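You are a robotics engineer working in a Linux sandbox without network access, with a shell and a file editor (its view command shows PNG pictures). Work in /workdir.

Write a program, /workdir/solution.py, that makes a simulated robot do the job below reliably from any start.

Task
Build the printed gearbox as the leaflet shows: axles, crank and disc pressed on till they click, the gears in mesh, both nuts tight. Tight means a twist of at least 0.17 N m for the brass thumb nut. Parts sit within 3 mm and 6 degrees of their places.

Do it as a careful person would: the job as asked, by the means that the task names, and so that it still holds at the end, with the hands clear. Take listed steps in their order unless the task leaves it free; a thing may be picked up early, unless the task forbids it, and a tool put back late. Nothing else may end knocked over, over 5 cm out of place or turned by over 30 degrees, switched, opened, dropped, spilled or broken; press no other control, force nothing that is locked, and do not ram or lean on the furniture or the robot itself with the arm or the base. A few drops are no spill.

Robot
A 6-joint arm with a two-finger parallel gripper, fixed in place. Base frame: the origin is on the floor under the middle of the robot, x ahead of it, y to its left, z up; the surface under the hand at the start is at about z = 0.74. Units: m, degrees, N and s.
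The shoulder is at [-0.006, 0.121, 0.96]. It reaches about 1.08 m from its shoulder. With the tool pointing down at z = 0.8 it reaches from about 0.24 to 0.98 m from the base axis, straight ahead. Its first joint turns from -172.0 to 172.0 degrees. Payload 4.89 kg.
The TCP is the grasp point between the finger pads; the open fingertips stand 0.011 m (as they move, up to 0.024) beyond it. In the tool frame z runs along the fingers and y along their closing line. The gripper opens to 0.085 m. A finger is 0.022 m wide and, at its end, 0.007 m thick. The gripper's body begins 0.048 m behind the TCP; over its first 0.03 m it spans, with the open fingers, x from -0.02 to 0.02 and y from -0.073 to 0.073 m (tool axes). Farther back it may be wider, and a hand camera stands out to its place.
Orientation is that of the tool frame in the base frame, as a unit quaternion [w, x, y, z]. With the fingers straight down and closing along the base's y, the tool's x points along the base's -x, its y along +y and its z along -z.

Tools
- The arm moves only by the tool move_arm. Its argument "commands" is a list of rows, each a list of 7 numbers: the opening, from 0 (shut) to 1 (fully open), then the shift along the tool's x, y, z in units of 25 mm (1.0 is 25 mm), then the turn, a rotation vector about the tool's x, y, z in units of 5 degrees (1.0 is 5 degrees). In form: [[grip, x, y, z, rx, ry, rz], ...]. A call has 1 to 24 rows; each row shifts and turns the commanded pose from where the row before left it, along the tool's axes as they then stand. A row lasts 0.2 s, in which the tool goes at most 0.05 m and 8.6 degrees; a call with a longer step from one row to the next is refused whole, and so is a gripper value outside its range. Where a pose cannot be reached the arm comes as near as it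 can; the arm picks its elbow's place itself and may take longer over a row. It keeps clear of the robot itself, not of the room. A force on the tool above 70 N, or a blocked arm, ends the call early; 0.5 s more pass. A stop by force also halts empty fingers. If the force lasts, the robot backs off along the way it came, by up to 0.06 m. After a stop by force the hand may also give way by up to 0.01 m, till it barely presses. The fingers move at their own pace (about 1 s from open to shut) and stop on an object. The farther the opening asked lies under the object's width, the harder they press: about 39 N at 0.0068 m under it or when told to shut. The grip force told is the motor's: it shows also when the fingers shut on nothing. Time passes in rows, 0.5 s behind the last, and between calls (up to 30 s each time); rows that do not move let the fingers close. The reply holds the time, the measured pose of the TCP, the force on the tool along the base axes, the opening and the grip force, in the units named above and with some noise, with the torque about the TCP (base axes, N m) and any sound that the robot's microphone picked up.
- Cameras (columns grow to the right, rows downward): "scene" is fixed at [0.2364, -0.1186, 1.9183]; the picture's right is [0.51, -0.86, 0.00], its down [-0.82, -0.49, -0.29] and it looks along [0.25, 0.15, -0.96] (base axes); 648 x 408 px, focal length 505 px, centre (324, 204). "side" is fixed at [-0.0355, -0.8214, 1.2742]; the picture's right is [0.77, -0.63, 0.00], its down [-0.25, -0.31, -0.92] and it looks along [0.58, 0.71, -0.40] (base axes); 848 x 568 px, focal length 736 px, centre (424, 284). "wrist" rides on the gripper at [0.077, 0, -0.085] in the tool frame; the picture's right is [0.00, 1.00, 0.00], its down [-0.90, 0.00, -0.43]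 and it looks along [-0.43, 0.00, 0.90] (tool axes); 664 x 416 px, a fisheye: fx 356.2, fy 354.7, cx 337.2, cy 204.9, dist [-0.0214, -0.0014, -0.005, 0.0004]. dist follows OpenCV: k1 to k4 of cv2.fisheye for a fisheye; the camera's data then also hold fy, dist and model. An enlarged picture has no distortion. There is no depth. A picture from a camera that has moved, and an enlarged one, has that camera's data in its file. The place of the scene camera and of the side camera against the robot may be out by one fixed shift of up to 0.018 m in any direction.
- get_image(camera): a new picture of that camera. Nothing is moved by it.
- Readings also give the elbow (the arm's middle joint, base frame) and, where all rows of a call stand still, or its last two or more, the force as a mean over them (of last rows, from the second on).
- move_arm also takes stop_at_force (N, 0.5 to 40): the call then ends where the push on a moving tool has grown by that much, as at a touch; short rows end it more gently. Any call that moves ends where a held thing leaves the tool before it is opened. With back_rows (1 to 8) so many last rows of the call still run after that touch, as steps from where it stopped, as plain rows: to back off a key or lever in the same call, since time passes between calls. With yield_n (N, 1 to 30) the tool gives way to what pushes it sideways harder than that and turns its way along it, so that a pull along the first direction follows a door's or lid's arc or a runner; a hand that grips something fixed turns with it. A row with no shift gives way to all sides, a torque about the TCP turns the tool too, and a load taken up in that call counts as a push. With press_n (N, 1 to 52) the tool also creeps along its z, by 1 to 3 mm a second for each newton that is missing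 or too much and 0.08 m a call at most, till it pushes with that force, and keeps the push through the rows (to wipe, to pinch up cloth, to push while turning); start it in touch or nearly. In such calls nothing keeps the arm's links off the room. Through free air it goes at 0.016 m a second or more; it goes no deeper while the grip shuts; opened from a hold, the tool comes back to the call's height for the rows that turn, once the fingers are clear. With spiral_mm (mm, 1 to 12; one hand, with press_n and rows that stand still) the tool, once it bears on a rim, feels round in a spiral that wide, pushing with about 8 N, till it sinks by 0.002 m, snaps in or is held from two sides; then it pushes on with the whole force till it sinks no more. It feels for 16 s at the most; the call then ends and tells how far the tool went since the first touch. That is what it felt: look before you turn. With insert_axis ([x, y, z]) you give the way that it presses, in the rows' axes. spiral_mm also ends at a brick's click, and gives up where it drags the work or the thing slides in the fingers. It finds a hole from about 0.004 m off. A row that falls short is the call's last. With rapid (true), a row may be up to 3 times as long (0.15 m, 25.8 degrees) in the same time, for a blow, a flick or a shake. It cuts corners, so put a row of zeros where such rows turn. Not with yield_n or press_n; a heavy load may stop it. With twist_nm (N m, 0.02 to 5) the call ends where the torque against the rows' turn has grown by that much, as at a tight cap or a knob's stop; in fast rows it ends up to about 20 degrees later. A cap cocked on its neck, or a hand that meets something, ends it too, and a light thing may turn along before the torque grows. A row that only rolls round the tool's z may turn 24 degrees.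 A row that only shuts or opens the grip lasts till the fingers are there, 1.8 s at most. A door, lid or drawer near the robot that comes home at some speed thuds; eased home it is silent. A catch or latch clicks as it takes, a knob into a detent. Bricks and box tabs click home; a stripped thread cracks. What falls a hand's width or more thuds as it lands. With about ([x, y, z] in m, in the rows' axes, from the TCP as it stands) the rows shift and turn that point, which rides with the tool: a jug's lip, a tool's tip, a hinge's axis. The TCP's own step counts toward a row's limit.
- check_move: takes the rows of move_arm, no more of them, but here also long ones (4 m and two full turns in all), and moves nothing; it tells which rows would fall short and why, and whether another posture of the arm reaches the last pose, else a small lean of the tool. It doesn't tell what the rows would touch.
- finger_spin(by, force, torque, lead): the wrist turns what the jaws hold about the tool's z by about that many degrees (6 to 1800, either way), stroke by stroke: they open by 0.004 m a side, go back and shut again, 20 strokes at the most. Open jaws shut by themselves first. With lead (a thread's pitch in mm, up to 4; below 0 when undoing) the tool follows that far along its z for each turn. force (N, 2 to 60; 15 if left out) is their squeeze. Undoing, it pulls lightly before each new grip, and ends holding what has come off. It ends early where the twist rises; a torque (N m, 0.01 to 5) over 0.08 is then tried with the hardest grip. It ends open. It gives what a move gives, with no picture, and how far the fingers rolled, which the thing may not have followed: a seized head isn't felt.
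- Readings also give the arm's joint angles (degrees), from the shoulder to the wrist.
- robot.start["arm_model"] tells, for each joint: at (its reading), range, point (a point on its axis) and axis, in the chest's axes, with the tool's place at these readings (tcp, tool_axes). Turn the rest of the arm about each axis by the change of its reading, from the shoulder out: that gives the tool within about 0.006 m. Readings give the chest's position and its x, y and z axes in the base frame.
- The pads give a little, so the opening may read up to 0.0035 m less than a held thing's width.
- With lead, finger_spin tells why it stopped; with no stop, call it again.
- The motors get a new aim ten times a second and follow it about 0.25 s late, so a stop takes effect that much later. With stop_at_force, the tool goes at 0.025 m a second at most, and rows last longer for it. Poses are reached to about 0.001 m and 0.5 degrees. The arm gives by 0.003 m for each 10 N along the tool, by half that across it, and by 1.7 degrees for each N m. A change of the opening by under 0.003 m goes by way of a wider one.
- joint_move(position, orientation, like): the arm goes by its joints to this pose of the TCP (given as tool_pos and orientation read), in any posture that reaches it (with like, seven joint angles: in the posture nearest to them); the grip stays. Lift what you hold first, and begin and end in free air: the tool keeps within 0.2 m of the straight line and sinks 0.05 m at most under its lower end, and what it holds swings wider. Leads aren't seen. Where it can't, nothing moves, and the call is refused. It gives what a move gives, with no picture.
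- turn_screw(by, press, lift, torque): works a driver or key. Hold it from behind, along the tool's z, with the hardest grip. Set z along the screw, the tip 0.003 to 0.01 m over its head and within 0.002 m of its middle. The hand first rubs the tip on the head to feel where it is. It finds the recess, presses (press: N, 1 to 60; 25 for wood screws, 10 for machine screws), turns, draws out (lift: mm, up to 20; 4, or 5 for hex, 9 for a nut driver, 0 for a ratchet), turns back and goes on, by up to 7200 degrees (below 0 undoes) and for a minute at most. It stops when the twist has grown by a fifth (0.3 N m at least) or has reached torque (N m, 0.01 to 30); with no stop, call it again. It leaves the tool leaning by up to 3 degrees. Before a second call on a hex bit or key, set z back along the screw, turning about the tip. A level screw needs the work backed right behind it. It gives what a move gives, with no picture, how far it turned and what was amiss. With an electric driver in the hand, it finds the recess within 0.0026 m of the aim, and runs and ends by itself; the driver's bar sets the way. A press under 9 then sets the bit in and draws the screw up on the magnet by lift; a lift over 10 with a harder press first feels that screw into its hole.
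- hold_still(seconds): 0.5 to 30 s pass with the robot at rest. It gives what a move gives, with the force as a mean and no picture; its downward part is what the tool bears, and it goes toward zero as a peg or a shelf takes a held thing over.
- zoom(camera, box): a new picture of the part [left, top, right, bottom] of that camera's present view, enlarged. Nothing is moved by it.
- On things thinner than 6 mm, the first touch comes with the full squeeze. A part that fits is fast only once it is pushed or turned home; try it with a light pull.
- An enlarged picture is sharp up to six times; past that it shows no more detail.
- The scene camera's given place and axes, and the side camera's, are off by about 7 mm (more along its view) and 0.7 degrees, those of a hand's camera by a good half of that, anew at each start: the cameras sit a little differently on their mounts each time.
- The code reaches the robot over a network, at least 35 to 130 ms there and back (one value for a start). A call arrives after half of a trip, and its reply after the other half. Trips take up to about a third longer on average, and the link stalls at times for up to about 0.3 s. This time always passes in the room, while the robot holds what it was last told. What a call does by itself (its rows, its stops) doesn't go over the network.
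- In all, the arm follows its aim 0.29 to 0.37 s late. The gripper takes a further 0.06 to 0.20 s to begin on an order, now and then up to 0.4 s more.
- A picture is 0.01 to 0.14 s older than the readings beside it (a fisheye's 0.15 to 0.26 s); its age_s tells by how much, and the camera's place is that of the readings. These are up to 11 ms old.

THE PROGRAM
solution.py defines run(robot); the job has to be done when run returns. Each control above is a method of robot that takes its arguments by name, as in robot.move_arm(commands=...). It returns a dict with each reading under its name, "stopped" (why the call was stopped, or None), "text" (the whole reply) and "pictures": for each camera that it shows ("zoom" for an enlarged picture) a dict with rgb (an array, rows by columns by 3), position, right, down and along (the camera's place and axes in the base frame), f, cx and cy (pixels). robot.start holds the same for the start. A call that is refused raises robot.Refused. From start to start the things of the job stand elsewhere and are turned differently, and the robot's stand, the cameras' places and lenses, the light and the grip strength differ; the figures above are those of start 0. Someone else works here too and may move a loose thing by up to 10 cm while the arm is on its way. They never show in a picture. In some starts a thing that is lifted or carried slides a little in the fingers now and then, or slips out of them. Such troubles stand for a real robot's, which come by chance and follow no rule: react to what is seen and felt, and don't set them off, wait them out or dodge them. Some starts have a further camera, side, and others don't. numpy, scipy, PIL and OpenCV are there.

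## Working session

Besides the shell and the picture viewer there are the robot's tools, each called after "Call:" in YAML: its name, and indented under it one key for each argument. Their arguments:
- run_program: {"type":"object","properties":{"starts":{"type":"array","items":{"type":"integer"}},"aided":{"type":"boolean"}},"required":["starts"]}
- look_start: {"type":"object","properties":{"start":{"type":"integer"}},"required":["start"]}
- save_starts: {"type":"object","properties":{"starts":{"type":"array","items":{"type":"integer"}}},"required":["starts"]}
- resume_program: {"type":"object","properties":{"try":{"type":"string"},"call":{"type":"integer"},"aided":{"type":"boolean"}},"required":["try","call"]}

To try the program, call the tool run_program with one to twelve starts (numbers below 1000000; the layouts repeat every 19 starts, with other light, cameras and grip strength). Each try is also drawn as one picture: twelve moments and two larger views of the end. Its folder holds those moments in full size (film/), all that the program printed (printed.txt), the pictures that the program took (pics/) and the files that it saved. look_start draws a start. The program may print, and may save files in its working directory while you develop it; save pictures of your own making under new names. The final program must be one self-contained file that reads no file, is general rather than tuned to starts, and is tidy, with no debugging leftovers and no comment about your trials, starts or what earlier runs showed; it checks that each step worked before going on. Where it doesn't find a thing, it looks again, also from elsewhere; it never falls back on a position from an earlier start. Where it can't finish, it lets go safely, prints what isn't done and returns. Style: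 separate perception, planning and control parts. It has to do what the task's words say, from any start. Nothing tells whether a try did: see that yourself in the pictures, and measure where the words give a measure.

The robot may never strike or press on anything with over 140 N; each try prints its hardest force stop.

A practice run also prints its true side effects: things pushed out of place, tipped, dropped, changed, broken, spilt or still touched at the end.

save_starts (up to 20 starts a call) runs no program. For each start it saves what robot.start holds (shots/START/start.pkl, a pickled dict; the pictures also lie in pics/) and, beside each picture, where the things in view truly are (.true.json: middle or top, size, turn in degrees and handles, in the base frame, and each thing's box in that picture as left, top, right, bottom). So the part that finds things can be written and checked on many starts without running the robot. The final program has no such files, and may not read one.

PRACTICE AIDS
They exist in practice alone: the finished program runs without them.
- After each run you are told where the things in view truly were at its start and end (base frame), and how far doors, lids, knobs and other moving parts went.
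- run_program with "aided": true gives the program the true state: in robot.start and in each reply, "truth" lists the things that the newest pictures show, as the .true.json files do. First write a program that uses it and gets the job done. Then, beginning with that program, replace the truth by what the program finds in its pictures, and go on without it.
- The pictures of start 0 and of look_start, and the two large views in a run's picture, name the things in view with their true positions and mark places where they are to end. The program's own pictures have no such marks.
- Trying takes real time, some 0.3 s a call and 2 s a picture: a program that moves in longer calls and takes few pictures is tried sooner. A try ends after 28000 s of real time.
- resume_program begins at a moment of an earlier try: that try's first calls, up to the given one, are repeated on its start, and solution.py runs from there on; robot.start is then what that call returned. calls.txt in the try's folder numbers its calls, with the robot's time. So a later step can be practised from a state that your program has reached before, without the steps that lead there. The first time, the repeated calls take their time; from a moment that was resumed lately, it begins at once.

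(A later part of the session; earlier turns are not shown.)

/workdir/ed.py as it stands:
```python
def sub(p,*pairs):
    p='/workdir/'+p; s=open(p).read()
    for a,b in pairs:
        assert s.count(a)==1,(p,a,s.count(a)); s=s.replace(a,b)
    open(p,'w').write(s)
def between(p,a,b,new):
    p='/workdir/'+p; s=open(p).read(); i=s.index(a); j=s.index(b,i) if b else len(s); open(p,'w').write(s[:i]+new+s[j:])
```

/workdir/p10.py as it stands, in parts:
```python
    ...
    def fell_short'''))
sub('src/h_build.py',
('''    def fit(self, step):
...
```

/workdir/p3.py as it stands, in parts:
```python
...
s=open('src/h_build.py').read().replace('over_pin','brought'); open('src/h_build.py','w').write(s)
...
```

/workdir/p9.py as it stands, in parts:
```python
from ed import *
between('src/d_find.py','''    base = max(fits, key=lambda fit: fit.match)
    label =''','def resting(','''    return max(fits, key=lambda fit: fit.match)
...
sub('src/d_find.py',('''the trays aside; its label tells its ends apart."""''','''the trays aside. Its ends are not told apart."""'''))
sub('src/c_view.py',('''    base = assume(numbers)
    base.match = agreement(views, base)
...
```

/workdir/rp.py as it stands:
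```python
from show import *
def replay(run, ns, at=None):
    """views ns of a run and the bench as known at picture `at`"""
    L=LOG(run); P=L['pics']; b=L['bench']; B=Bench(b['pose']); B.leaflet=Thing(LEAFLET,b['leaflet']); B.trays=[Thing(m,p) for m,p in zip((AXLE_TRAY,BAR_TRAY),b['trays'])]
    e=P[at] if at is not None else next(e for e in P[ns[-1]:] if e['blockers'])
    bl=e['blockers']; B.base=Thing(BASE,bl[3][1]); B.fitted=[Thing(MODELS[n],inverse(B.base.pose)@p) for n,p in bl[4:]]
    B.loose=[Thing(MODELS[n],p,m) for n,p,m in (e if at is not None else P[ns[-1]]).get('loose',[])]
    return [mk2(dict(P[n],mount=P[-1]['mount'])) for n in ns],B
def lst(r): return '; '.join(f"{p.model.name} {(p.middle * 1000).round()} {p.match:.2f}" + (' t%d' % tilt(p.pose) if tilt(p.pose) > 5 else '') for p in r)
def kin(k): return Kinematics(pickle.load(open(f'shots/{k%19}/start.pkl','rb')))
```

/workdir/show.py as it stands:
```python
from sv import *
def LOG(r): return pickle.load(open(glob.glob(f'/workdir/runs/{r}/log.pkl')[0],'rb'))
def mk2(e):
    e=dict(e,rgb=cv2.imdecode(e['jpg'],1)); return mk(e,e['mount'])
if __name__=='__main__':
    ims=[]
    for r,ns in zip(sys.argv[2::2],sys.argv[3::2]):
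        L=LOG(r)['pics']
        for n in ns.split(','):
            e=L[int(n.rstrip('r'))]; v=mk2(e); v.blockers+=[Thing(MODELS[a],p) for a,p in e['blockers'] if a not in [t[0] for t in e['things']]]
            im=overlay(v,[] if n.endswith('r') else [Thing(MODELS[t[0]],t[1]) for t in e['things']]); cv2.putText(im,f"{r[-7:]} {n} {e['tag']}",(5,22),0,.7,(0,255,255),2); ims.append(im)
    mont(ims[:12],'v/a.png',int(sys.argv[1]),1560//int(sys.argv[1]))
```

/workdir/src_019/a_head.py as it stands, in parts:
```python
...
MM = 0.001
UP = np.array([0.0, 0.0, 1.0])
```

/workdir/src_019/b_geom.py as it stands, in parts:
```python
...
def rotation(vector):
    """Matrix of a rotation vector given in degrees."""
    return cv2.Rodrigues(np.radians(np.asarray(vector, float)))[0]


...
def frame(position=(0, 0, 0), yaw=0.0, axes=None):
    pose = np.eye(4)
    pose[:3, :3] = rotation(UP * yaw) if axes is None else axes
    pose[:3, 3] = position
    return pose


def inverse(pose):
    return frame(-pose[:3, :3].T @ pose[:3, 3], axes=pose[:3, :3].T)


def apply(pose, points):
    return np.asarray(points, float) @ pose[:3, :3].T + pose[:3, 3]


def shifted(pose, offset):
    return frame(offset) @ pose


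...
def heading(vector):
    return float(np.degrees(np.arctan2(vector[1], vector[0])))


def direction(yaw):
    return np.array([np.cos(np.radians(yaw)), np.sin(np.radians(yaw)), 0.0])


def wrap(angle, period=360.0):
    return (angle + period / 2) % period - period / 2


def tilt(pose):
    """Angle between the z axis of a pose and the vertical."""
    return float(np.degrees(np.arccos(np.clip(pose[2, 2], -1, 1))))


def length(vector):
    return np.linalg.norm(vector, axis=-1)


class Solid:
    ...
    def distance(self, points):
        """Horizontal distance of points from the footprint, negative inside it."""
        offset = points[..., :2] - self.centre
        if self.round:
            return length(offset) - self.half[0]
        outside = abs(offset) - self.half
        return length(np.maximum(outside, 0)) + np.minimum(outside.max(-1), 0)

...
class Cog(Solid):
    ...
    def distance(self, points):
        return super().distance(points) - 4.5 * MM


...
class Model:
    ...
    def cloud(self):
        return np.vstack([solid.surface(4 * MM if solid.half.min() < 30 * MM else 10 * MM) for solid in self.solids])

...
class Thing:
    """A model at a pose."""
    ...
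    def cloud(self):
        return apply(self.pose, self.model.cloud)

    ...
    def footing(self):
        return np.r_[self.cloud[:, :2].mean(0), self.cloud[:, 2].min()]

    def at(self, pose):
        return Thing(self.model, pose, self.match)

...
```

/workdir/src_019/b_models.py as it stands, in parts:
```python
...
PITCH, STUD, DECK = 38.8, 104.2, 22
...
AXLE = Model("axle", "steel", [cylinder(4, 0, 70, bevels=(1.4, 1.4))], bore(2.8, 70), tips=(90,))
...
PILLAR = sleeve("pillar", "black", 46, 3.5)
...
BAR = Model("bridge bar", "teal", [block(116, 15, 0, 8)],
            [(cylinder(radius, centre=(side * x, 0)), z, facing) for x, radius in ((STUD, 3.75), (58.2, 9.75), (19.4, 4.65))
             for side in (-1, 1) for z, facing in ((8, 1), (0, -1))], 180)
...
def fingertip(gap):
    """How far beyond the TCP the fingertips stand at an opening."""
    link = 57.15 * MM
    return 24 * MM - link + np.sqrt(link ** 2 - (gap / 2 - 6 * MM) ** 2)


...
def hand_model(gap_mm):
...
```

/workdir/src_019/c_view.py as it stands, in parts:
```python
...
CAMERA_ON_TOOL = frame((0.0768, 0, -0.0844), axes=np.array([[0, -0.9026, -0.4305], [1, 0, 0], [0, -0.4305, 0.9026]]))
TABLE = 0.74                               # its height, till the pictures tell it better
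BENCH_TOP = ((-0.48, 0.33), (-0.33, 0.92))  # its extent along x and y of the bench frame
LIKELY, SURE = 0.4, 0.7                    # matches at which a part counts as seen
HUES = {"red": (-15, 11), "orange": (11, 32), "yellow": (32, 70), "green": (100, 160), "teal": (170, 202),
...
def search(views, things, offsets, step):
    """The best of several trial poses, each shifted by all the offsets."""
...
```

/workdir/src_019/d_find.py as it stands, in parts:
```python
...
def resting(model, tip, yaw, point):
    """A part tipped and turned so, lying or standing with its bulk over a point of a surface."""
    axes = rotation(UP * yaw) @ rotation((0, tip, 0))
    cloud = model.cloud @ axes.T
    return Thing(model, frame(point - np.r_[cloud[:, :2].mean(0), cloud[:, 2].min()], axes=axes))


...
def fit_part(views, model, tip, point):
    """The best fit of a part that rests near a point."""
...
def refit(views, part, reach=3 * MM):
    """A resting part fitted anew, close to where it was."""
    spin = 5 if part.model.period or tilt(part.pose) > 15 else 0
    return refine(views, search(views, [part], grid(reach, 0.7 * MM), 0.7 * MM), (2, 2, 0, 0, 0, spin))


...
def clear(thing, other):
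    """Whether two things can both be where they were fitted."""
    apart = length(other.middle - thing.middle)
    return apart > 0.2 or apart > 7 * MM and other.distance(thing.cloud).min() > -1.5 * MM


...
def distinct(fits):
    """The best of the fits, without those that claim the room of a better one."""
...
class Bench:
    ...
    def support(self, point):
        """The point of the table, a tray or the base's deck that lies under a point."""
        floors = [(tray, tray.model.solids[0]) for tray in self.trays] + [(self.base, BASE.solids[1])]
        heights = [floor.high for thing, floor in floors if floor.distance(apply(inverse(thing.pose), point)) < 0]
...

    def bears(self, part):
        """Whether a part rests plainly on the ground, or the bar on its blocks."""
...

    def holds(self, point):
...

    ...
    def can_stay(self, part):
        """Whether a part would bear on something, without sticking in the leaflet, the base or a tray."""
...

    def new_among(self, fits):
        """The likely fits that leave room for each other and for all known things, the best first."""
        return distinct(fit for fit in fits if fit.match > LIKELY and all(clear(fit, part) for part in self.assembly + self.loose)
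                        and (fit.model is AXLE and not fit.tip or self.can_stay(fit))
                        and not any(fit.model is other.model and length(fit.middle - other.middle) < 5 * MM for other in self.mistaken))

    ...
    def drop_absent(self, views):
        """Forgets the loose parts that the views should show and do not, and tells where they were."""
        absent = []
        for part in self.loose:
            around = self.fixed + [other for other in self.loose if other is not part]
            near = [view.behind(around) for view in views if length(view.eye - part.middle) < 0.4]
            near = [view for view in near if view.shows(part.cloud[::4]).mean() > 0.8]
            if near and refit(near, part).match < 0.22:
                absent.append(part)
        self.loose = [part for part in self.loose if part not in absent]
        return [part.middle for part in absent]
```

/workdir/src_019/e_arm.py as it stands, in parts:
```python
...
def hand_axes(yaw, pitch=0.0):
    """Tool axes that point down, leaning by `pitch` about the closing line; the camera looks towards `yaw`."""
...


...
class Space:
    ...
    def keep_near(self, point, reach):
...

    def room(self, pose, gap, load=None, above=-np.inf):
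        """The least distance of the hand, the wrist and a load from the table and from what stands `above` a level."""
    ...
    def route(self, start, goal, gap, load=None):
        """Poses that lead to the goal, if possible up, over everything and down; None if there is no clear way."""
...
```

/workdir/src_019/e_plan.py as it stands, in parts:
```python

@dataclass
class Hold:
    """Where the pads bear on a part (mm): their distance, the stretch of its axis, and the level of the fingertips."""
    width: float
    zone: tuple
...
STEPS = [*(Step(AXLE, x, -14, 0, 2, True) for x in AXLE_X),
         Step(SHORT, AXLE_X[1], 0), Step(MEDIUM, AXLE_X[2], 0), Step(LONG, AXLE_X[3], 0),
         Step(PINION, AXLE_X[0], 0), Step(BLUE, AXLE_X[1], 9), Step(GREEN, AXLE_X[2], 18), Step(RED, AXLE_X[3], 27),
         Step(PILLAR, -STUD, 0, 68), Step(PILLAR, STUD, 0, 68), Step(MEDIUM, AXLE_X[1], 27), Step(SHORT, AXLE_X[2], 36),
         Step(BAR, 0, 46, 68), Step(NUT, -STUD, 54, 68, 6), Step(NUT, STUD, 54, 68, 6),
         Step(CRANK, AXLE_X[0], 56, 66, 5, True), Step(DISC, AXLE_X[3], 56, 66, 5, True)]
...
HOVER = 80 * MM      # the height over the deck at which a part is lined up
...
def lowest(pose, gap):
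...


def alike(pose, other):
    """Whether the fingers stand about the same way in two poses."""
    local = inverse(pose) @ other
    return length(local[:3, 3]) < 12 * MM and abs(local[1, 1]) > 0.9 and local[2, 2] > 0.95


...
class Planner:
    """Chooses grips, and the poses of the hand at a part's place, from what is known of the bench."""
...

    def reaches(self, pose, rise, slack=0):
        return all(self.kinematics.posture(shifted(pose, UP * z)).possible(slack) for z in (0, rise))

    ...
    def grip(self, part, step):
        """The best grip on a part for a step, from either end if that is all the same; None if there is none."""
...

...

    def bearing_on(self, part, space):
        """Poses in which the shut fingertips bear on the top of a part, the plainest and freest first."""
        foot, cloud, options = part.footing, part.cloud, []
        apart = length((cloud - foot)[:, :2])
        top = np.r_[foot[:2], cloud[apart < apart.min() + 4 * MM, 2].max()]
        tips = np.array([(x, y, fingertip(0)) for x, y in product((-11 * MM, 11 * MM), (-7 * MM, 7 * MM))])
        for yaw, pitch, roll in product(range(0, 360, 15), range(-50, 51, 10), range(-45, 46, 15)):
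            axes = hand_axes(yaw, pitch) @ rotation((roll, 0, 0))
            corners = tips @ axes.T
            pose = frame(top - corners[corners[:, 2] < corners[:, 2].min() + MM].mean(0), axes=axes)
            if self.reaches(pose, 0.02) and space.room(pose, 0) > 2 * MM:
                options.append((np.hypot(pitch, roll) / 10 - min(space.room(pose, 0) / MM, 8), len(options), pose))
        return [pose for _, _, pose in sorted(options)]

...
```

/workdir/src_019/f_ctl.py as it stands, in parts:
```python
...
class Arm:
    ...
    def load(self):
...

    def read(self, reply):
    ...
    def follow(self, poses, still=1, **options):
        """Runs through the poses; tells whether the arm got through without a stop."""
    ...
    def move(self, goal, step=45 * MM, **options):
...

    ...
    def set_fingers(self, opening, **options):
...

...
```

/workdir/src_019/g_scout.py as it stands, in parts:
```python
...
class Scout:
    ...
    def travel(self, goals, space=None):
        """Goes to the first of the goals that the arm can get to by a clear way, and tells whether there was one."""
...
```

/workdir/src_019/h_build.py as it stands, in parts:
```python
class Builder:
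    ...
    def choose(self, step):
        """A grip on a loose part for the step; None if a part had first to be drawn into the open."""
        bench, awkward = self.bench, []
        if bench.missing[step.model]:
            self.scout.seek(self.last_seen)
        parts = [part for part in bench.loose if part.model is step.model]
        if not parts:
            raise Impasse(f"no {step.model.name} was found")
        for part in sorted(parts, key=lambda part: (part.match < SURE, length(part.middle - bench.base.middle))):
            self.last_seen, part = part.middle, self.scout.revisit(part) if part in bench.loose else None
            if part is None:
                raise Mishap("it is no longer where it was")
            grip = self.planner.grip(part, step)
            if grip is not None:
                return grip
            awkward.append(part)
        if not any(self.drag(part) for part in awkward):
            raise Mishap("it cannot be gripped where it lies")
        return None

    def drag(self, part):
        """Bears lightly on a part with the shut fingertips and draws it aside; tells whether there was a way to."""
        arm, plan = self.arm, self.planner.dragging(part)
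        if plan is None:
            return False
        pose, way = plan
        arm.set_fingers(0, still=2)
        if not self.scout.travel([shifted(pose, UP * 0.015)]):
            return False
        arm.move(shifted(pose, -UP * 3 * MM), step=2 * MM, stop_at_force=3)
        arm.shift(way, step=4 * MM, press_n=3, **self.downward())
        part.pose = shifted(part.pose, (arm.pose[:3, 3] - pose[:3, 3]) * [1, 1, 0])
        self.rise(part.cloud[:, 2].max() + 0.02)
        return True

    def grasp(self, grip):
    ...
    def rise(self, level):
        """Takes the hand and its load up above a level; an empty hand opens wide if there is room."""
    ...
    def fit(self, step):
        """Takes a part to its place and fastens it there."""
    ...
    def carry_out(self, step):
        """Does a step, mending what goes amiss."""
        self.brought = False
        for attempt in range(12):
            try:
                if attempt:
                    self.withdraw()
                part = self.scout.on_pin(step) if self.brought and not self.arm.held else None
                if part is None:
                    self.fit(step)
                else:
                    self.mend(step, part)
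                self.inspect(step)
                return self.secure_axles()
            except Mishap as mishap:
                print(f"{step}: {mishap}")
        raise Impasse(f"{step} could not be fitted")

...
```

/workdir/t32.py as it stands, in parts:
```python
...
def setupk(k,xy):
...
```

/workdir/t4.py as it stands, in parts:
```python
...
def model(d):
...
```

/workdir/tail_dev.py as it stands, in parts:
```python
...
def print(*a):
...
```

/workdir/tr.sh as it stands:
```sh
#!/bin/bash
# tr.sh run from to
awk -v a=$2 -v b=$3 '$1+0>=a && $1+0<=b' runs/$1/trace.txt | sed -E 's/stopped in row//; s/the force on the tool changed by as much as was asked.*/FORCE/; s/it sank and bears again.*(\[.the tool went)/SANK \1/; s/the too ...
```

```bash
cd /workdir; cat t32.py | head -30; python - <<'E'
from ed import *
sub('src/d_find.py',
('''        return distinct(fit for fit in fits if fit.match > LIKELY and all(clear(fit, part) for part in self.assembly + self.loose)
                        and (fit.model is AXLE and not fit.tip or self.can_stay(fit))
''','''        return distinct(fit for fit in fits if fit.match > LIKELY and self.has_room(fit)
                        and (fit.model is AXLE and not fit.tip or self.can_stay(fit))
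'''),
('''    def new_among(self, fits):
''','''    def has_room(self, fit):
        """Whether no known part is in a fit's way; a good fit may sit cocked on another kind of part, or have nudged it."""
        return all(clear(fit, part) for part in self.assembly + self.loose if fit.match < GOOD or part.model is fit.model)

    def new_among(self, fits):
'''),
('''        """Forgets the loose parts that the views should show and do not, and tells where they were."""
''','''        """Follows the loose parts that were nudged, forgets those that should show and do not, and tells where these were."""
'''),
('''            if near and refit(near, part).match < 0.22:
                absent.append(part)
''','''            match = refit(near, part).match if near else 1.0
            nudged = fit_part(near, part.model, part.tip, part.footing) if match < 0.5 and self.bears(part) else None
            if nudged is not None and nudged.match > SURE:
                part.pose = nudged.pose
            elif match < 0.22:
                absent.append(part)
'''))
sub('src/c_view.py',('''LIKELY, SURE = 0.4, 0.7                    # matches at which a part counts as seen''','''LIKELY, GOOD, SURE = 0.4, 0.6, 0.7          # how well a fit has to match the pictures to count as such'''),
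('''TABLE = 0.74                               # its''','''TABLE = 0.74                                # its'''))
E
grep -n "0\.6\b\|0\.65" src/*.py | head -20
```

```text
from t25 import *
def setupk(k,xy):
    V,B=setup(k); B.loose=[Thing(MODELS[n],p,m) for n,p,m in pickle.load(open(f'v/parts{k}.pkl','rb')) if m>.45]
    K=Kinematics(pickle.load(open(f'shots/{k}/start.pkl','rb')))
    return B,K,Planner(K,B),min(B.loose,key=lambda p:length(p.middle[:2]-xy))
if __name__=='__main__':
  for k,xy,st in ((7,(.861,-.143),8),(16,(.877,.309),4)):
    B,K,P,part=setupk(k,xy); B.fitted=[Thing(s.model,frame(s.place)) for s in STEPS[:st]]; g=P.grip(part,STEPS[st]); sp=P.space()
    for dz in (0,.02,.04,.06,.08,.1,.15):
        p=shifted(g.pose,UP*dz); po=K.posture(p); print(k,dz,round(sp.room(p,g.opening),4),round(po.stretch,3),(length(sp.points[:,None]-po.wrist).min(0)-.07).round(3))
  B,K,P,part=setupk(5,(.967,-.393)); sp=P.space(without=part)
  for pitch in (-60,-50,-40,-32,-24,24,32,40,50,60):
    row=[]
    for yaw in range(-180,180,15):
        ax=hand_axes(yaw,pitch); p=frame(part.middle-ax[:,2]*.018,axes=ax); p=shifted(p,UP*max(0,B.table+.0012-lowest(p,.018)))
        if P.reaches(p,.029): row.append(f'{yaw}:{sp.room(p,.025,above=B.table+MM)*1000:.0f}')
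    print(pitch,*row)
src/c_view.py:8:LIKELY, GOOD, SURE = 0.4, 0.6, 0.7          # how well a fit has to match the pictures to count as such
src/c_view.py:216:    for share in (1, 1, 0.6, 0.4, 0.25, 0.15, 0.15):
src/c_view.py:270:    for stage, reach in enumerate((1.5, 2, 1.5, 1, 0.6, 0.6)):
src/c_view.py:280:        numbers = least_squares(misses, numbers, loss="cauchy", f_scale=0.6 * reach,
src/e_plan.py:204:            if room < 0.6 * MM or cost >= least or itself.room(pose, width + 3 * MM, above=ground) < 0.2 * MM:
src/e_plan.py:235:            remote = abs(length((foot + way - self.kinematics.origin)[:2]) - 0.6)
src/g_scout.py:96:        if base.match > 0.6:
src/g_scout.py:98:        return base.match > 0.6
src/g_scout.py:133:                if fit.match > 0.65 and (len(views) > 1 or not fit.tip):
```

```bash
cd /workdir; python - <<'E'
from ed import *
sub('src/c_view.py',
('''TABLE = 0.74                                # its height, till the pictures tell it better
BENCH_TOP = ((-0.48, 0.33), (-0.33, 0.92))  # its extent along x and y of the bench frame
LIKELY, GOOD, SURE = 0.4, 0.6, 0.7          # how well a fit has to match the pictures to count as such''',
'''TABLE = 0.74                                # its height, till the pictures tell it better
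BENCH_TOP = ((-0.48, 0.33), (-0.33, 0.92))  # its extent along x and y of the bench frame
LIKELY, GOOD, SURE = 0.4, 0.6, 0.7          # grades of the match between a fit and the pictures'''))
sub('src/h_build.py',
('''        for part in sorted(parts, key=lambda part: (part.match < SURE, length(part.middle - bench.base.middle))):
''','''        for part in sorted(parts, key=self.planner.urgency):
'''))
sub('src/e_plan.py',
('''    def reaches(self, pose, rise, slack=0):''','''    def urgency(self, part):
        """The order in which to take like parts: first one that is in the way, then those seen well, the nearest first."""
        base = self.bench.base
        return base.distance(part.cloud).min() > 10 * MM, part.match < SURE, length(part.middle - base.middle)

    def reaches(self, pose, rise, slack=0):'''))
E
cat > t74.py <<'E'
from t32 import *
import time
rng=np.random.default_rng(int(sys.argv[1])); out=[]
setups={k:setupk(k,(0,0)) for k in range(19)}
for n in range(int(sys.argv[2])):
    k=int(rng.integers(19)); B,K,P,_=setups[k]; i=int(rng.integers(len(STEPS))); step=STEPS[i]; m=step.model
    if m is BAR: continue
    B.fitted=[Thing(s.model,frame(s.place)) for s in STEPS[:i]]
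    for _ in range(300):
        tip=rng.choice([t for t in (0,*m.tips,*m.tips) if t or m is not AXLE])
        p=apply(B.base.pose,(rng.uniform(-.13,.13),rng.uniform(-.06,.06),0)); q=resting(m,tip,rng.uniform(0,360),B.support(p))
        c=q.cloud[q.cloud[:,2]>q.footing[2]+.001]
        if min(t.distance(c).min() for t in B.fixed)>0: break
    else: continue
    out.append((k,i,q.pose))
pickle.dump(out,open('v/drops.pkl','wb')); print(len(out))
E
cat > t75.py <<'E'
from t32 import *
import time
S={}
D=pickle.load(open('v/drops.pkl','rb')); res=[]
sel=pickle.load(open(sys.argv[1],'rb')) if len(sys.argv)>1 else range(len(D))
for n in sel:
    k,i,pose=D[n]
    if k not in S: S[k]=setupk(k,(0,0))
    B,K,P,_=S[k]; step=STEPS[i]; B.fitted=[Thing(s.model,frame(s.place)) for s in STEPS[:i]]; part=Thing(step.model,pose); B.loose=[part]
    t=time.time(); g=P.grip(part,step)
    if g is None:
        res.append(n); print(n,k,i,step.model.name,part.tip,(apply(inverse(B.base.pose),part.middle)*1000).round(),'yaw %.0f'%wrap(heading(part.pose[:3,2])-B.base.yaw,180),'%.0fs'%(time.time()-t),flush=True)
print(len(res),'of',len(sel)); pickle.dump(res,open('v/nogrip%d.pkl'%len(sys.argv),'wb'))
E
python t74.py 1 220 && time python t75.py
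```

```text
210
1 11 5 medium spacer 90 [-48. -22.  31.] yaw 33 4s
3 11 11 pillar 90 [80. 16. 31.] yaw -44 15s
5 8 7 pinion 96 [89. 26. 34.] yaw 15 4s
16 0 13 medium spacer 90 [76. 21. 31.] yaw -49 11s
19 7 16 thumb nut 90 [ 49. -20.  34.] yaw -49 22s
22 15 14 short spacer 0 [ 75. -17.  26.] yaw 90 44s
24 7 8 blue gear 147 [-93.  30.  37.] yaw -14 8s
33 0 17 thumb nut 90 [-83. -25.  34.] yaw -6 12s
38 13 14 short spacer 90 [-82. -31.  31.] yaw -17 10s
39 9 7 pinion 96 [-78. -18.  34.] yaw -77 1s
40 8 16 thumb nut 90 [ 41. -55.  12.] yaw -28 16s
41 2 3 axle 90 [-96. -15.  26.] yaw -24 1s
52 8 13 medium spacer 90 [ 58. -24.  31.] yaw -32 7s
57 2 16 thumb nut 90 [-83. -56.  12.] yaw -24 10s
63 8 4 short spacer 90 [-67.  24.  31.] yaw 16 3s
64 14 16 thumb nut 90 [-82.  12.  34.] yaw -59 17s
66 17 13 medium spacer 90 [68. 31. 31.] yaw -21 14s
77 2 16 thumb nut 90 [41. 52. 12.] yaw 32 25s
89 0 13 medium spacer 90 [-65.  26.  31.] yaw -2 9s
Still running in the background as job /tmp/bash_jobs.1000/eaebb07146fe (pid 3369).
```

```bash
cd /workdir; cat /tmp/bash_jobs.1000/eaebb07146fe/stdout | tail -32; python - <<'E'
from ed import *
between('src/e_plan.py','    def bearing_on(self, part, space):',None,'''    def ways_out(self, part, space):
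        """Headings and distances by which a part can be moved into the open without meeting anything, the best first."""
        foot, ways = part.footing, []
        others = space.points[space.points[:, 2] > foot[2] + MM]
        for yaw, far in product(range(0, 360, 15), (0.015, 0.03, 0.06)):
            way = direction(yaw) * far
            gaps = [part.at(shifted(part.pose, way * share)).distance(others).min(initial=0.06) for share in np.linspace(0, 1, 9)]
            remote = abs(length((foot + way - self.kinematics.origin)[:2]) - 0.6)
            if min(gaps) > min(gaps[0], 2 * MM) - MM and self.bench.holds(foot + 2 * way):
                ways.append((remote / 2 - gaps[-1] - far / 4, yaw, far))
        return [(yaw, far) for _, yaw, far in sorted(ways)]

    def passes(self, pose, way, space, ground, margin):
        """Whether the shut hand can go from a pose along a way, so far clear of all that stands over the ground."""
        poses = (shifted(pose, way * share) for share in np.linspace(1, 0, int(length(way) / (8 * MM)) + 2))
        return all(self.reaches(other, 0.02) and space.room(other, 0, above=ground + MM) > margin for other in poses)

    def behind(self, part, yaw, space):
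        """Poses in which the shut fingertips stand just behind a part that is to move with a heading, the plainest first."""
        foot, way, hand, poses = part.footing, direction(yaw), hand_model(0), []
        start = foot + UP * min(np.ptp(part.cloud[:, 2]) / 3, 6 * MM) + way * (((part.cloud - foot) @ way).min() - 0.03)
        for (pitch, roll), turn in product(LEANS[::2], (0, 180, 90, -90)):
            pose = touching(start, yaw + turn, pitch, roll)
            if lowest(pose, 0) > foot[2] + MM and self.reaches(shifted(pose, way * 0.03), 0):
                for _ in range(5):
                    pose = shifted(pose, way * (hand.distance(apply(inverse(pose), part.cloud)).min() - 3 * MM))
                if not any(alike(pose, other) for other in self.failed) and space.room(pose, 0, above=foot[2] + MM) > 1.5 * MM:
                    poses.append(pose)
        return poses

    def shoving(self, part):
        """A pose of the shut hand behind a part, and a shift that pushes it into the open; None if there is none."""
        space, ground = self.space(without=part), part.footing[2]
        space.keep_near(part.middle, 0.4)
        poses = lru_cache(lambda yaw: self.behind(part, yaw, space))
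        for (yaw, far), margin in product(self.ways_out(part, space), (4 * MM, 1.5 * MM)):
            for pose, run_up in product(poses(yaw), (0, 0.02)):
                start, way = shifted(pose, -direction(yaw) * run_up), direction(yaw) * (run_up + far + 3 * MM)
                if self.passes(start, way, space, ground, margin) and self.passes(start, UP * 0.06, self.space(), ground, margin / 2):
                    self.failed.append(pose)
                    return start, way
        return None

    def dragging(self, part):
        """A pose in which the shut fingertips bear on a part, and a shift that draws it into the open; None if there is none."""
        space, foot, cloud, options = self.space(without=part), part.footing, part.cloud, []
        space.keep_near(foot, 0.4)
        apart = length((cloud - foot)[:, :2])
        top = np.r_[foot[:2], cloud[apart < apart.min() + 4 * MM, 2].max()]
        for yaw, (pitch, roll) in product(range(0, 360, 15), LEANS):
            pose = touching(top, yaw, pitch, roll)
            if self.reaches(pose, 0.02) and space.room(pose, 0) > 2 * MM:
                options.append((np.hypot(pitch, roll) / 10 - min(space.room(pose, 0) / MM, 8), len(options), pose))
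        for (yaw, far), (_, _, pose) in product(self.ways_out(part, space), sorted(options)[:40]):
            if self.passes(pose, direction(yaw) * far, space, self.bench.table - 2 * MM, 2 * MM):
                return pose, direction(yaw) * far
        return None
''')
sub('src/e_plan.py',('''def alike(pose, other):''','''def touching(point, yaw, pitch, roll):
    """The pose of the shut hand with the lowest edge of its fingertips at a point."""
    axes = hand_axes(yaw, pitch) @ rotation((roll, 0, 0))
    corners = np.array([(x, y, fingertip(0)) for x, y in product((-11 * MM, 11 * MM), (-7 * MM, 7 * MM))]) @ axes.T
    return frame(point - corners[corners[:, 2] < corners[:, 2].min() + MM].mean(0), axes=axes)


def alike(pose, other):'''),
('''

@dataclass
class Grip:''','''LEANS = sorted(product(range(-50, 51, 10), range(-45, 46, 15)), key=length)    # of the shut hand: pitch and roll


@dataclass
class Grip:'''))
E
cat > t76.py <<'E'
from t32 import *
import time
S={}
D=pickle.load(open('v/drops.pkl','rb')); res=[]
for n in pickle.load(open('v/nogrip1.pkl','rb')):
    k,i,pose=D[n]
    if k not in S: S[k]=setupk(k,(0,0))
    B,K,P,_=S[k]; step=STEPS[i]; B.fitted=[Thing(s.model,frame(s.place)) for s in STEPS[:i]]; part=Thing(step.model,pose); B.loose=[part]; P.failed=[]
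    t=time.time(); r=P.shoving(part); dt=time.time()-t
    txt='NONE'
    if r:
        aim=frame(B.base.position+UP*.16,axes=hand_axes(heading(B.base.position)))
        txt='lean %.0f way %.0f %.0fmm route %s'%(180-tilt(r[0]),wrap(heading(r[1])-B.base.yaw),length(r[1])*1000,P.space().route(aim,shifted(r[0],UP*.015),0) is not None)
    print(n,k,i,step.model.name,part.tip,(apply(inverse(B.base.pose),part.middle)*1000).round(),'yaw %.0f'%wrap(heading(part.pose[:3,2])-B.base.yaw,180),txt,'%.0fs'%dt,flush=True)
E
sed -n 36,46p src/e_plan.py
```

```text
210
1 11 5 medium spacer 90 [-48. -22.  31.] yaw 33 4s
3 11 11 pillar 90 [80. 16. 31.] yaw -44 15s
5 8 7 pinion 96 [89. 26. 34.] yaw 15 4s
16 0 13 medium spacer 90 [76. 21. 31.] yaw -49 11s
19 7 16 thumb nut 90 [ 49. -20.  34.] yaw -49 22s
22 15 14 short spacer 0 [ 75. -17.  26.] yaw 90 44s
24 7 8 blue gear 147 [-93.  30.  37.] yaw -14 8s
33 0 17 thumb nut 90 [-83. -25.  34.] yaw -6 12s
38 13 14 short spacer 90 [-82. -31.  31.] yaw -17 10s
39 9 7 pinion 96 [-78. -18.  34.] yaw -77 1s
40 8 16 thumb nut 90 [ 41. -55.  12.] yaw -28 16s
41 2 3 axle 90 [-96. -15.  26.] yaw -24 1s
52 8 13 medium spacer 90 [ 58. -24.  31.] yaw -32 7s
57 2 16 thumb nut 90 [-83. -56.  12.] yaw -24 10s
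63 8 4 short spacer 90 [-67.  24.  31.] yaw 16 3s
64 14 16 thumb nut 90 [-82.  12.  34.] yaw -59 17s
66 17 13 medium spacer 90 [68. 31. 31.] yaw -21 14s
77 2 16 thumb nut 90 [41. 52. 12.] yaw 32 25s
89 0 13 medium spacer 90 [-65.  26.  31.] yaw -2 9s
94 6 13 medium spacer 0 [59. 20. 31.] yaw -22 123s
95 16 9 green gear 147 [-80. -31.  37.] yaw 49 10s
96 5 5 medium spacer 90 [43. -7. 31.] yaw 60 8s
    def __str__(self):
        return f"the {self.model.name} at x = {self.x:.0f} mm"


STEPS = [*(Step(AXLE, x, -14, 0, 2, True) for x in AXLE_X),
         Step(SHORT, AXLE_X[1], 0), Step(MEDIUM, AXLE_X[2], 0), Step(LONG, AXLE_X[3], 0),
         Step(PINION, AXLE_X[0], 0), Step(BLUE, AXLE_X[1], 9), Step(GREEN, AXLE_X[2], 18), Step(RED, AXLE_X[3], 27),
         Step(PILLAR, -STUD, 0, 68), Step(PILLAR, STUD, 0, 68), Step(MEDIUM, AXLE_X[1], 27), Step(SHORT, AXLE_X[2], 36),
         Step(BAR, 0, 46, 68), Step(NUT, -STUD, 54, 68, 6), Step(NUT, STUD, 54, 68, 6),
         Step(CRANK, AXLE_X[0], 56, 66, 5, True), Step(DISC, AXLE_X[3], 56, 66, 5, True)]
DRIVEN_BY = {BLUE: PINION, GREEN: BLUE, RED: GREEN}
```

```bash
cd /workdir; python - <<'E'
from ed import *
sub('src/e_plan.py',
('''        """A pose of the shut hand behind a part, and a shift that pushes it into the open; None if there is none."""''',
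'''        """A pose of the shut hand behind a part, a shift that pushes the part into the open, and how much of it is idle."""'''),
('''self.passes(start, UP * 0.06, self.space(), ground, margin / 2):
                    self.failed.append(pose)
                    return start, way
''','''self.passes(start, UP * 0.08, self.space(), ground, margin / 2):
                    self.failed.append(pose)
                    return start, way, run_up + 3 * MM
'''))
sub('src/h_build.py',
('''        if not any(self.drag(part) for part in awkward):''','''        if not any(self.shove(part) or self.drag(part) for part in awkward):'''),
('''    def drag(self, part):
''','''    def shove(self, part):
        """Pushes a part aside with the shut fingertips; tells whether there was a way to."""
        arm, plan = self.arm, self.planner.shoving(part)
        if plan is None:
            return False
        start, way, idle = plan
        arm.set_fingers(0, still=2)
        if not self.scout.travel([shifted(start, UP * 0.015)]):
            return False
        if arm.move(start, step=3 * MM, stop_at_force=4):
            arm.follow([shifted(start, way * share) for share in np.linspace(0, 1, 20)], stop_at_force=6)
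            run = length(arm.pose[:3, 3] - start[:3, 3])
            part.pose = shifted(part.pose, way * max(0.0, run - idle) / length(way))
            arm.follow([shifted(start, way * share) for share in np.linspace(run / length(way), 0, 10)])
        self.rise(self.bench.table + DECK * MM + HOVER)
        return True

    def drag(self, part):
'''),
('''        self.rise(part.cloud[:, 2].max() + 0.02)
        return True
''','''        self.rise(part.cloud[:, 2].max() + 0.02)
        return True
'''),
('for attempt in range(12):','for attempt in range(16):'))
E
sleep 400; cat /tmp/bash_jobs.1000/eaebb07146fe/stdout | tail -32
```

```text
210
1 11 5 medium spacer 90 [-48. -22.  31.] yaw 33 4s
3 11 11 pillar 90 [80. 16. 31.] yaw -44 15s
5 8 7 pinion 96 [89. 26. 34.] yaw 15 4s
16 0 13 medium spacer 90 [76. 21. 31.] yaw -49 11s
19 7 16 thumb nut 90 [ 49. -20.  34.] yaw -49 22s
22 15 14 short spacer 0 [ 75. -17.  26.] yaw 90 44s
24 7 8 blue gear 147 [-93.  30.  37.] yaw -14 8s
33 0 17 thumb nut 90 [-83. -25.  34.] yaw -6 12s
38 13 14 short spacer 90 [-82. -31.  31.] yaw -17 10s
39 9 7 pinion 96 [-78. -18.  34.] yaw -77 1s
40 8 16 thumb nut 90 [ 41. -55.  12.] yaw -28 16s
41 2 3 axle 90 [-96. -15.  26.] yaw -24 1s
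52 8 13 medium spacer 90 [ 58. -24.  31.] yaw -32 7s
57 2 16 thumb nut 90 [-83. -56.  12.] yaw -24 10s
63 8 4 short spacer 90 [-67.  24.  31.] yaw 16 3s
64 14 16 thumb nut 90 [-82.  12.  34.] yaw -59 17s
66 17 13 medium spacer 90 [68. 31. 31.] yaw -21 14s
77 2 16 thumb nut 90 [41. 52. 12.] yaw 32 25s
89 0 13 medium spacer 90 [-65.  26.  31.] yaw -2 9s
94 6 13 medium spacer 0 [59. 20. 31.] yaw -22 123s
95 16 9 green gear 147 [-80. -31.  37.] yaw 49 10s
96 5 5 medium spacer 90 [43. -7. 31.] yaw 60 8s
98 2 3 axle 90 [-64. -15.  26.] yaw -7 1s
103 10 16 thumb nut 0 [48. 25. 28.] yaw -90 120s
105 18 13 medium spacer 90 [-105.  -20.   31.] yaw 21 16s
108 0 6 long spacer 90 [-89.  55.   9.] yaw -27 6s
121 6 17 thumb nut 90 [ 66. -20.  34.] yaw -88 26s
123 7 5 medium spacer 90 [40.  2. 31.] yaw 42 8s
127 11 13 medium spacer 90 [-79. -20.  31.] yaw -38 12s
134 13 14 short spacer 90 [  9. -55.   9.] yaw -11 21s
```

```bash
cd /workdir; cat > t77.py <<'E'
import glob,re
rows=[]
for f in sorted(glob.glob('runs/01[5-9]_*/trace.txt')+glob.glob('runs/02*/trace.txt')):
    L=open(f).read().split('\n'); step=''
    for i,l in enumerate(L):
        if '=====' in l: step=l.split('=====')[1]
        m=re.search(r' grip \d+s pitch (\d+).*direct (\w+) cost ([\d.]+)',l)
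        if m and float(m.group(3))>8:
            out='?'
            for k in L[i+1:]:
                if '!!' in k and 'INDUCED' not in k: out=k.split('!!')[1][:90]; break
                if 'INDUCED' in k or '=====' in k or 'sight<' in k: out='ok'; break
                if ' grip ' in k: out='regrip '+k.split('cost')[-1]; break
            rows.append((float(m.group(3)),f[5:16],l.split()[0],step[:24],m.group(1),m.group(2),out))
for r in sorted(rows): print(*r)
E
python t77.py | cut -c1-170
```

```text
8.1 015_start5/ 987.0  17 the thumb nut at x = 24 False regrip  0.1
8.1 018_start43 989.9  17 the thumb nut at x = 24 False regrip  0.1
8.2 019_start49 300.8  2 the axle at x = 19 mm 45 True ok
8.3 017_start36 715.7  13 the medium spacer at 32 False regrip  0.0
9.6 017_start36 1313.2  18 the crank at x = -58 16 False regrip  0.2
9.9 019_start49 995.8  11 the pillar at x = -1 45 False regrip  0.0
10.4 018_start44 1350.6  18 the crank at x = -58 24 False regrip  0.3
10.5 016_start2/ 1307.5  12 the pillar at x = 10 45 False regrip  0.0
10.5 018_start44 233.5  1 the axle at x = -19 m 24 True ok
10.7 016_start0/ 696.7  11 the pillar at x = -1 45 False regrip  0.8
10.7 018_start39 259.5  3 the axle at x = 58 mm 8 True ok
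10.8 019_start51 511.9  7 the pinion at x = -58 45 False regrip  0.0
11.0 016_start0/ 995.9  13 the medium spacer at 45 False regrip  0.0
11.1 016_start16 828.1  13 the medium spacer at 45 False regrip  0.0
11.2 016_start1/ 540.5  5 the medium spacer at  45 False regrip  0.0
11.2 017_start20 289.4  5 the medium spacer at  45 False regrip  0.0
11.2 018_start39 349.0  5 the medium spacer at  45 False regrip  0.0
12.1 019_start59 817.5  13 the medium spacer at 45 False regrip  0.0
12.8 019_start52 877.0  11 the pillar at x = -1 45 False regrip  6.6
13.2 017_start37 781.1  16 the thumb nut at x = 32 False regrip  0.1
13.6 016_start1/ 938.0  7 the pinion at x = -58 45 False regrip  0.0
14.5 019_start49 1172.9  13 the medium spacer at 24 False regrip  0.0
14.7 016_start17 350.3  2 the axle at x = 19 mm 50 True  the axle at x = 19 mm: the fingers did not shut on it as they should
14.8 016_start0/ 853.4  12 the pillar at x = 10 45 False regrip  0.0
15.3 016_start0/ 1147.1  14 the short spacer at  24 False regrip  0.1
15.3 016_start1/ 301.7  3 the axle at x = 58 mm 8 True ok
15.5 017_start20 875.4  14 the short spacer at  45 False  the short spacer at x = 19 mm: it is no longer where it was
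16.0 019_start60 1398.9  18 the crank at x = -58 45 False regrip  0.2
16.6 016_start1/ 375.6  3 the axle at x = 58 mm 45 True ok
16.6 019_start51 440.1  7 the pinion at x = -58 32 False  the pinion at x = -58 mm: it is no longer where it was
17.5 017_start20 902.8  14 the short spacer at  0 False  the short spacer at x = 19 mm: the fingers did not shut on it as they should
18.4 016_start17 390.4  2 the axle at x = 19 mm 24 True  the axle at x = 19 mm: the fingers did not shut on it as they should
18.6 016_start17 430.5  2 the axle at x = 19 mm 50 True  the axle at x = 19 mm: the fingers did not shut on it as they should
18.9 019_start52 1835.5  18 the crank at x = -58 45 False regrip  0.2
22.3 018_start43 639.7  14 the short spacer at  50 False regrip  0.1
22.4 019_start52 1732.6  18 the crank at x = -58 0 False  the crank at x = -58 mm: it is no longer where it was
22.5 016_start17 471.9  2 the axle at x = 19 mm 24 True  the axle at x = 19 mm: the fingers did not shut on it as they should
22.5 019_start60 1279.5  18 the crank at x = -58 24 False  the crank at x = -58 mm: it is no longer where it was
22.7 016_start17 512.9  2 the axle at x = 19 mm 50 True  the axle at x = 19 mm: the fingers did not shut on it as they should
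23.8 016_start2/ 781.4  10 the output gear at x 16 False  the output gear at x = 58 mm: the fingers met something
24.3 016_start2/ 846.1  10 the output gear at x 24 False regrip  0.0
24.6 019_start49 848.7  10 the output gear at x 45 False regrip  0.0
25.7 016_start16 1501.1  18 the crank at x = -58 40 False regrip  0.1
26.3 016_start17 554.8  2 the axle at x = 19 mm 24 True  the axle at x = 19 mm: the fingers did not shut on it as they should
26.7 016_start17 595.2  2 the axle at x = 19 mm 50 True  the axle at x = 19 mm: the fingers did not shut on it as they should
27.8 017_start21 1413.5  19 the disc at x = 58 m 40 False regrip  3.1
28.6 016_start16 1900.0  19 the disc at x = 58 m 50 False  Stopped: time cap
30.5 016_start17 636.9  2 the axle at x = 19 mm 24 True  the axle at x = 19 mm: the fingers did not shut on it as they should
30.6 016_start17 677.9  2 the axle at x = 19 mm 50 True  the axle at x = 19 mm: the fingers did not shut on it as they should
30.7 019_start49 1724.5  19 the disc at x = 58 m 60 False  the disc at x = 58 mm: it is no longer where it was
34.2 019_start52 539.5  8 the blue gear at x =  50 False regrip  0.0
34.4 016_start17 720.6  2 the axle at x = 19 mm 24 True  the axle at x = 19 mm: the fingers did not shut on it as they should
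34.6 016_start17 761.8  2 the axle at x = 19 mm 50 True  the axle at x = 19 mm: the fingers did not shut on it as they should
36.9 016_start16 1414.6  18 the crank at x = -58 0 False regrip  25.7
38.4 016_start17 804.0  2 the axle at x = 19 mm 24 True  the axle at x = 19 mm: the fingers did not shut on it as they should
```

```bash
cd /workdir; cat /tmp/bash_jobs.1000/eaebb07146fe/stdout | tail -22; ps aux | grep python | head
```

```text
77 2 16 thumb nut 90 [41. 52. 12.] yaw 32 25s
89 0 13 medium spacer 90 [-65.  26.  31.] yaw -2 9s
94 6 13 medium spacer 0 [59. 20. 31.] yaw -22 123s
95 16 9 green gear 147 [-80. -31.  37.] yaw 49 10s
96 5 5 medium spacer 90 [43. -7. 31.] yaw 60 8s
98 2 3 axle 90 [-64. -15.  26.] yaw -7 1s
103 10 16 thumb nut 0 [48. 25. 28.] yaw -90 120s
105 18 13 medium spacer 90 [-105.  -20.   31.] yaw 21 16s
108 0 6 long spacer 90 [-89.  55.   9.] yaw -27 6s
121 6 17 thumb nut 90 [ 66. -20.  34.] yaw -88 26s
123 7 5 medium spacer 90 [40.  2. 31.] yaw 42 8s
127 11 13 medium spacer 90 [-79. -20.  31.] yaw -38 12s
134 13 14 short spacer 90 [  9. -55.   9.] yaw -11 21s
144 18 13 medium spacer 0 [86.  6. 31.] yaw -13 124s
150 11 10 output gear 122 [-89. -28.  40.] yaw 17 12s
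151 10 14 short spacer 0 [ 15. -28.  26.] yaw -90 62s
152 5 7 pinion 96 [-97.  21.  34.] yaw -47 4s
156 12 7 pinion 96 [-66. -25.  34.] yaw -61 4s
157 8 19 disc 49 [-96.  29.  40.] yaw 48 15s
159 10 4 short spacer 90 [76. -6. 31.] yaw -51 4s
174 2 17 thumb nut 90 [ 55. -32.  34.] yaw -24 24s
182 13 13 medium spacer 90 [-33. -53.   9.] yaw -21 29s
agent     3732  0.0  0.0   4320  2680 ?        S    14:33   0:00 grep python
```

```bash
cd /workdir; python - <<'E'
import pickle
ns=[int(l.split()[0]) for l in open('/tmp/bash_jobs.1000/eaebb07146fe/stdout').read().split('\n')[1:] if l.endswith('s') and 'yaw' in l]
pickle.dump(ns,open('v/nogrip1.pkl','wb')); print(len(ns))
E
timeout 560 python t76.py
```

```text
39
1 11 5 medium spacer 90 [-48. -22.  31.] yaw 33 lean 45 way -25 63mm route True 2s
3 11 11 pillar 90 [80. 16. 31.] yaw -44 NONE 8s
5 8 7 pinion 96 [89. 26. 34.] yaw 15 lean 45 way 144 63mm route True 4s
16 0 13 medium spacer 90 [76. 21. 31.] yaw -49 NONE 17s
19 7 16 thumb nut 90 [ 49. -20.  34.] yaw -49 NONE 11s
22 15 14 short spacer 0 [ 75. -17.  26.] yaw 90 NONE 16s
24 7 8 blue gear 147 [-93.  30.  37.] yaw -14 lean 45 way 32 63mm route True 11s
33 0 17 thumb nut 90 [-83. -25.  34.] yaw -6 lean 48 way 174 63mm route True 12s
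38 13 14 short spacer 90 [-82. -31.  31.] yaw -17 lean 52 way -165 63mm route True 4s
39 9 7 pinion 96 [-78. -18.  34.] yaw -77 lean 57 way -78 33mm route True 4s
40 8 16 thumb nut 90 [ 41. -55.  12.] yaw -28 lean 46 way -156 63mm route True 7s
41 2 3 axle 90 [-96. -15.  26.] yaw -24 lean 48 way -134 63mm route True 4s
52 8 13 medium spacer 90 [ 58. -24.  31.] yaw -32 NONE 12s
57 2 16 thumb nut 90 [-83. -56.  12.] yaw -24 lean 10 way -14 63mm route True 8s
63 8 4 short spacer 90 [-67.  24.  31.] yaw 16 lean 48 way 54 63mm route True 1s
64 14 16 thumb nut 90 [-82.  12.  34.] yaw -59 NONE 9s
66 17 13 medium spacer 90 [68. 31. 31.] yaw -21 lean 18 way -40 18mm route True 15s
77 2 16 thumb nut 90 [41. 52. 12.] yaw 32 lean 46 way 16 63mm route True 7s
89 0 13 medium spacer 90 [-65.  26.  31.] yaw -2 lean 52 way 9 18mm route True 7s
94 6 13 medium spacer 0 [59. 20. 31.] yaw -22 NONE 9s
95 16 9 green gear 147 [-80. -31.  37.] yaw 49 lean 41 way -19 63mm route True 7s
96 5 5 medium spacer 90 [43. -7. 31.] yaw 60 lean 46 way 109 18mm route True 10s
98 2 3 axle 90 [-64. -15.  26.] yaw -7 lean 45 way 1 33mm route True 5s
103 10 16 thumb nut 0 [48. 25. 28.] yaw -90 NONE 21s
105 18 13 medium spacer 90 [-105.  -20.   31.] yaw 21 lean 48 way -178 63mm route True 8s
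108 0 6 long spacer 90 [-89.  55.   9.] yaw -27 lean 18 way 24 63mm route True 2s
121 6 17 thumb nut 90 [ 66. -20.  34.] yaw -88 NONE 13s
123 7 5 medium spacer 90 [40.  2. 31.] yaw 42 lean 30 way 92 18mm route True 10s
127 11 13 medium spacer 90 [-79. -20.  31.] yaw -38 NONE 8s
134 13 14 short spacer 90 [  9. -55.   9.] yaw -11 lean 31 way -150 63mm route True 7s
144 18 13 medium spacer 0 [86.  6. 31.] yaw -13 NONE 12s
150 11 10 output gear 122 [-89. -28.  40.] yaw 17 lean 48 way -40 63mm route True 5s
151 10 14 short spacer 0 [ 15. -28.  26.] yaw -90 NONE 14s
152 5 7 pinion 96 [-97.  21.  34.] yaw -47 lean 48 way 49 53mm route True 6s
156 12 7 pinion 96 [-66. -25.  34.] yaw -61 lean 46 way -135 63mm route True 6s
157 8 19 disc 49 [-96.  29.  40.] yaw 48 lean 45 way 24 83mm route True 10s
159 10 4 short spacer 90 [76. -6. 31.] yaw -51 lean 46 way 60 18mm route True 11s
174 2 17 thumb nut 90 [ 55. -32.  34.] yaw -24 lean 31 way 16 18mm route True 20s
182 13 13 medium spacer 90 [-33. -53.   9.] yaw -21 lean 18 way -165 63mm route True 11s
```

```bash
cd /workdir; tail -8 /tmp/bash_jobs.1000/eaebb07146fe/stdout; ./tr.sh 019_start54 861 906 200 | grep -E "pic|grip|drag"; cat > t78.py <<'E'
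from rp import *
import time
for run,k,at,model in (('019_start54',54,157,PILLAR),('019_start53',53,68,AXLE)):
    views,B=replay(run,[at],at); K=kin(k); P=Planner(K,B)
    part=min((p for p in B.loose if p.model is model),key=lambda p:length(p.middle-B.base.middle))
    t=time.time(); r=P.shoving(part); dt=time.time()-t
    print(run,(apply(inverse(B.base.pose),part.middle)*1000).round(),r and 'lean %.0f way %.0f %.0fmm'%(180-tilt(r[0]),wrap(heading(r[1])-B.base.yaw),length(r[1])*1000),dt)
E
python t78.py
```

```text
174 2 17 thumb nut 90 [ 55. -32.  34.] yaw -24 24s
182 13 13 medium spacer 90 [-33. -53.   9.] yaw -21 29s
185 15 11 pillar 90 [-78. -56.   9.] yaw 5 22s
190 6 14 short spacer 90 [-116.   53.    9.] yaw -2 7s
199 4 10 output gear 122 [-96.  27.  40.] yaw 40 17s
201 17 7 pinion 96 [ 94. -27.  34.] yaw 2 4s
208 1 6 long spacer 90 [10. 27. 31.] yaw -3 7s
44 of 210
 861.9 pic 156 close_up<examine
 861.9 pic 157 revisit<choose
 861.9 grip 16s None
 861.9 dragging 10s None
 861.9 !! the pillar at x = 104 mm: it cannot be gripped where it lies
 896.5 pic 158 close_up<examine
 899.9 pic 159 close_up<examine
 905.4 pic 160 close_up<examine
 905.4 pic 161 revisit<choose
 905.4 grip 15s None
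 905.4 dragging 10s None
 905.4 !! the pillar at x = 104 mm: it cannot be gripped where it liesTraceback (most recent call last):
  File "/workdir/t78.py", line 5, in <module>
    part=min((p for p in B.loose if p.model is model),key=lambda p:length(p.middle-B.base.middle))
ValueError: min() iterable argument is empty
```

```bash
cd /workdir; sed -i "s/('019_start54',54,157,PILLAR),('019_start53',53,68,AXLE)/('019_start54',54,158,PILLAR),('019_start53',53,66,AXLE)/" t78.py; python t78.py
```

```text
019_start54 [92.  2. 31.] lean 25 way 116 18mm 11.057509422302246
019_start53 [-22.  13.  26.] None 4.875484228134155
```

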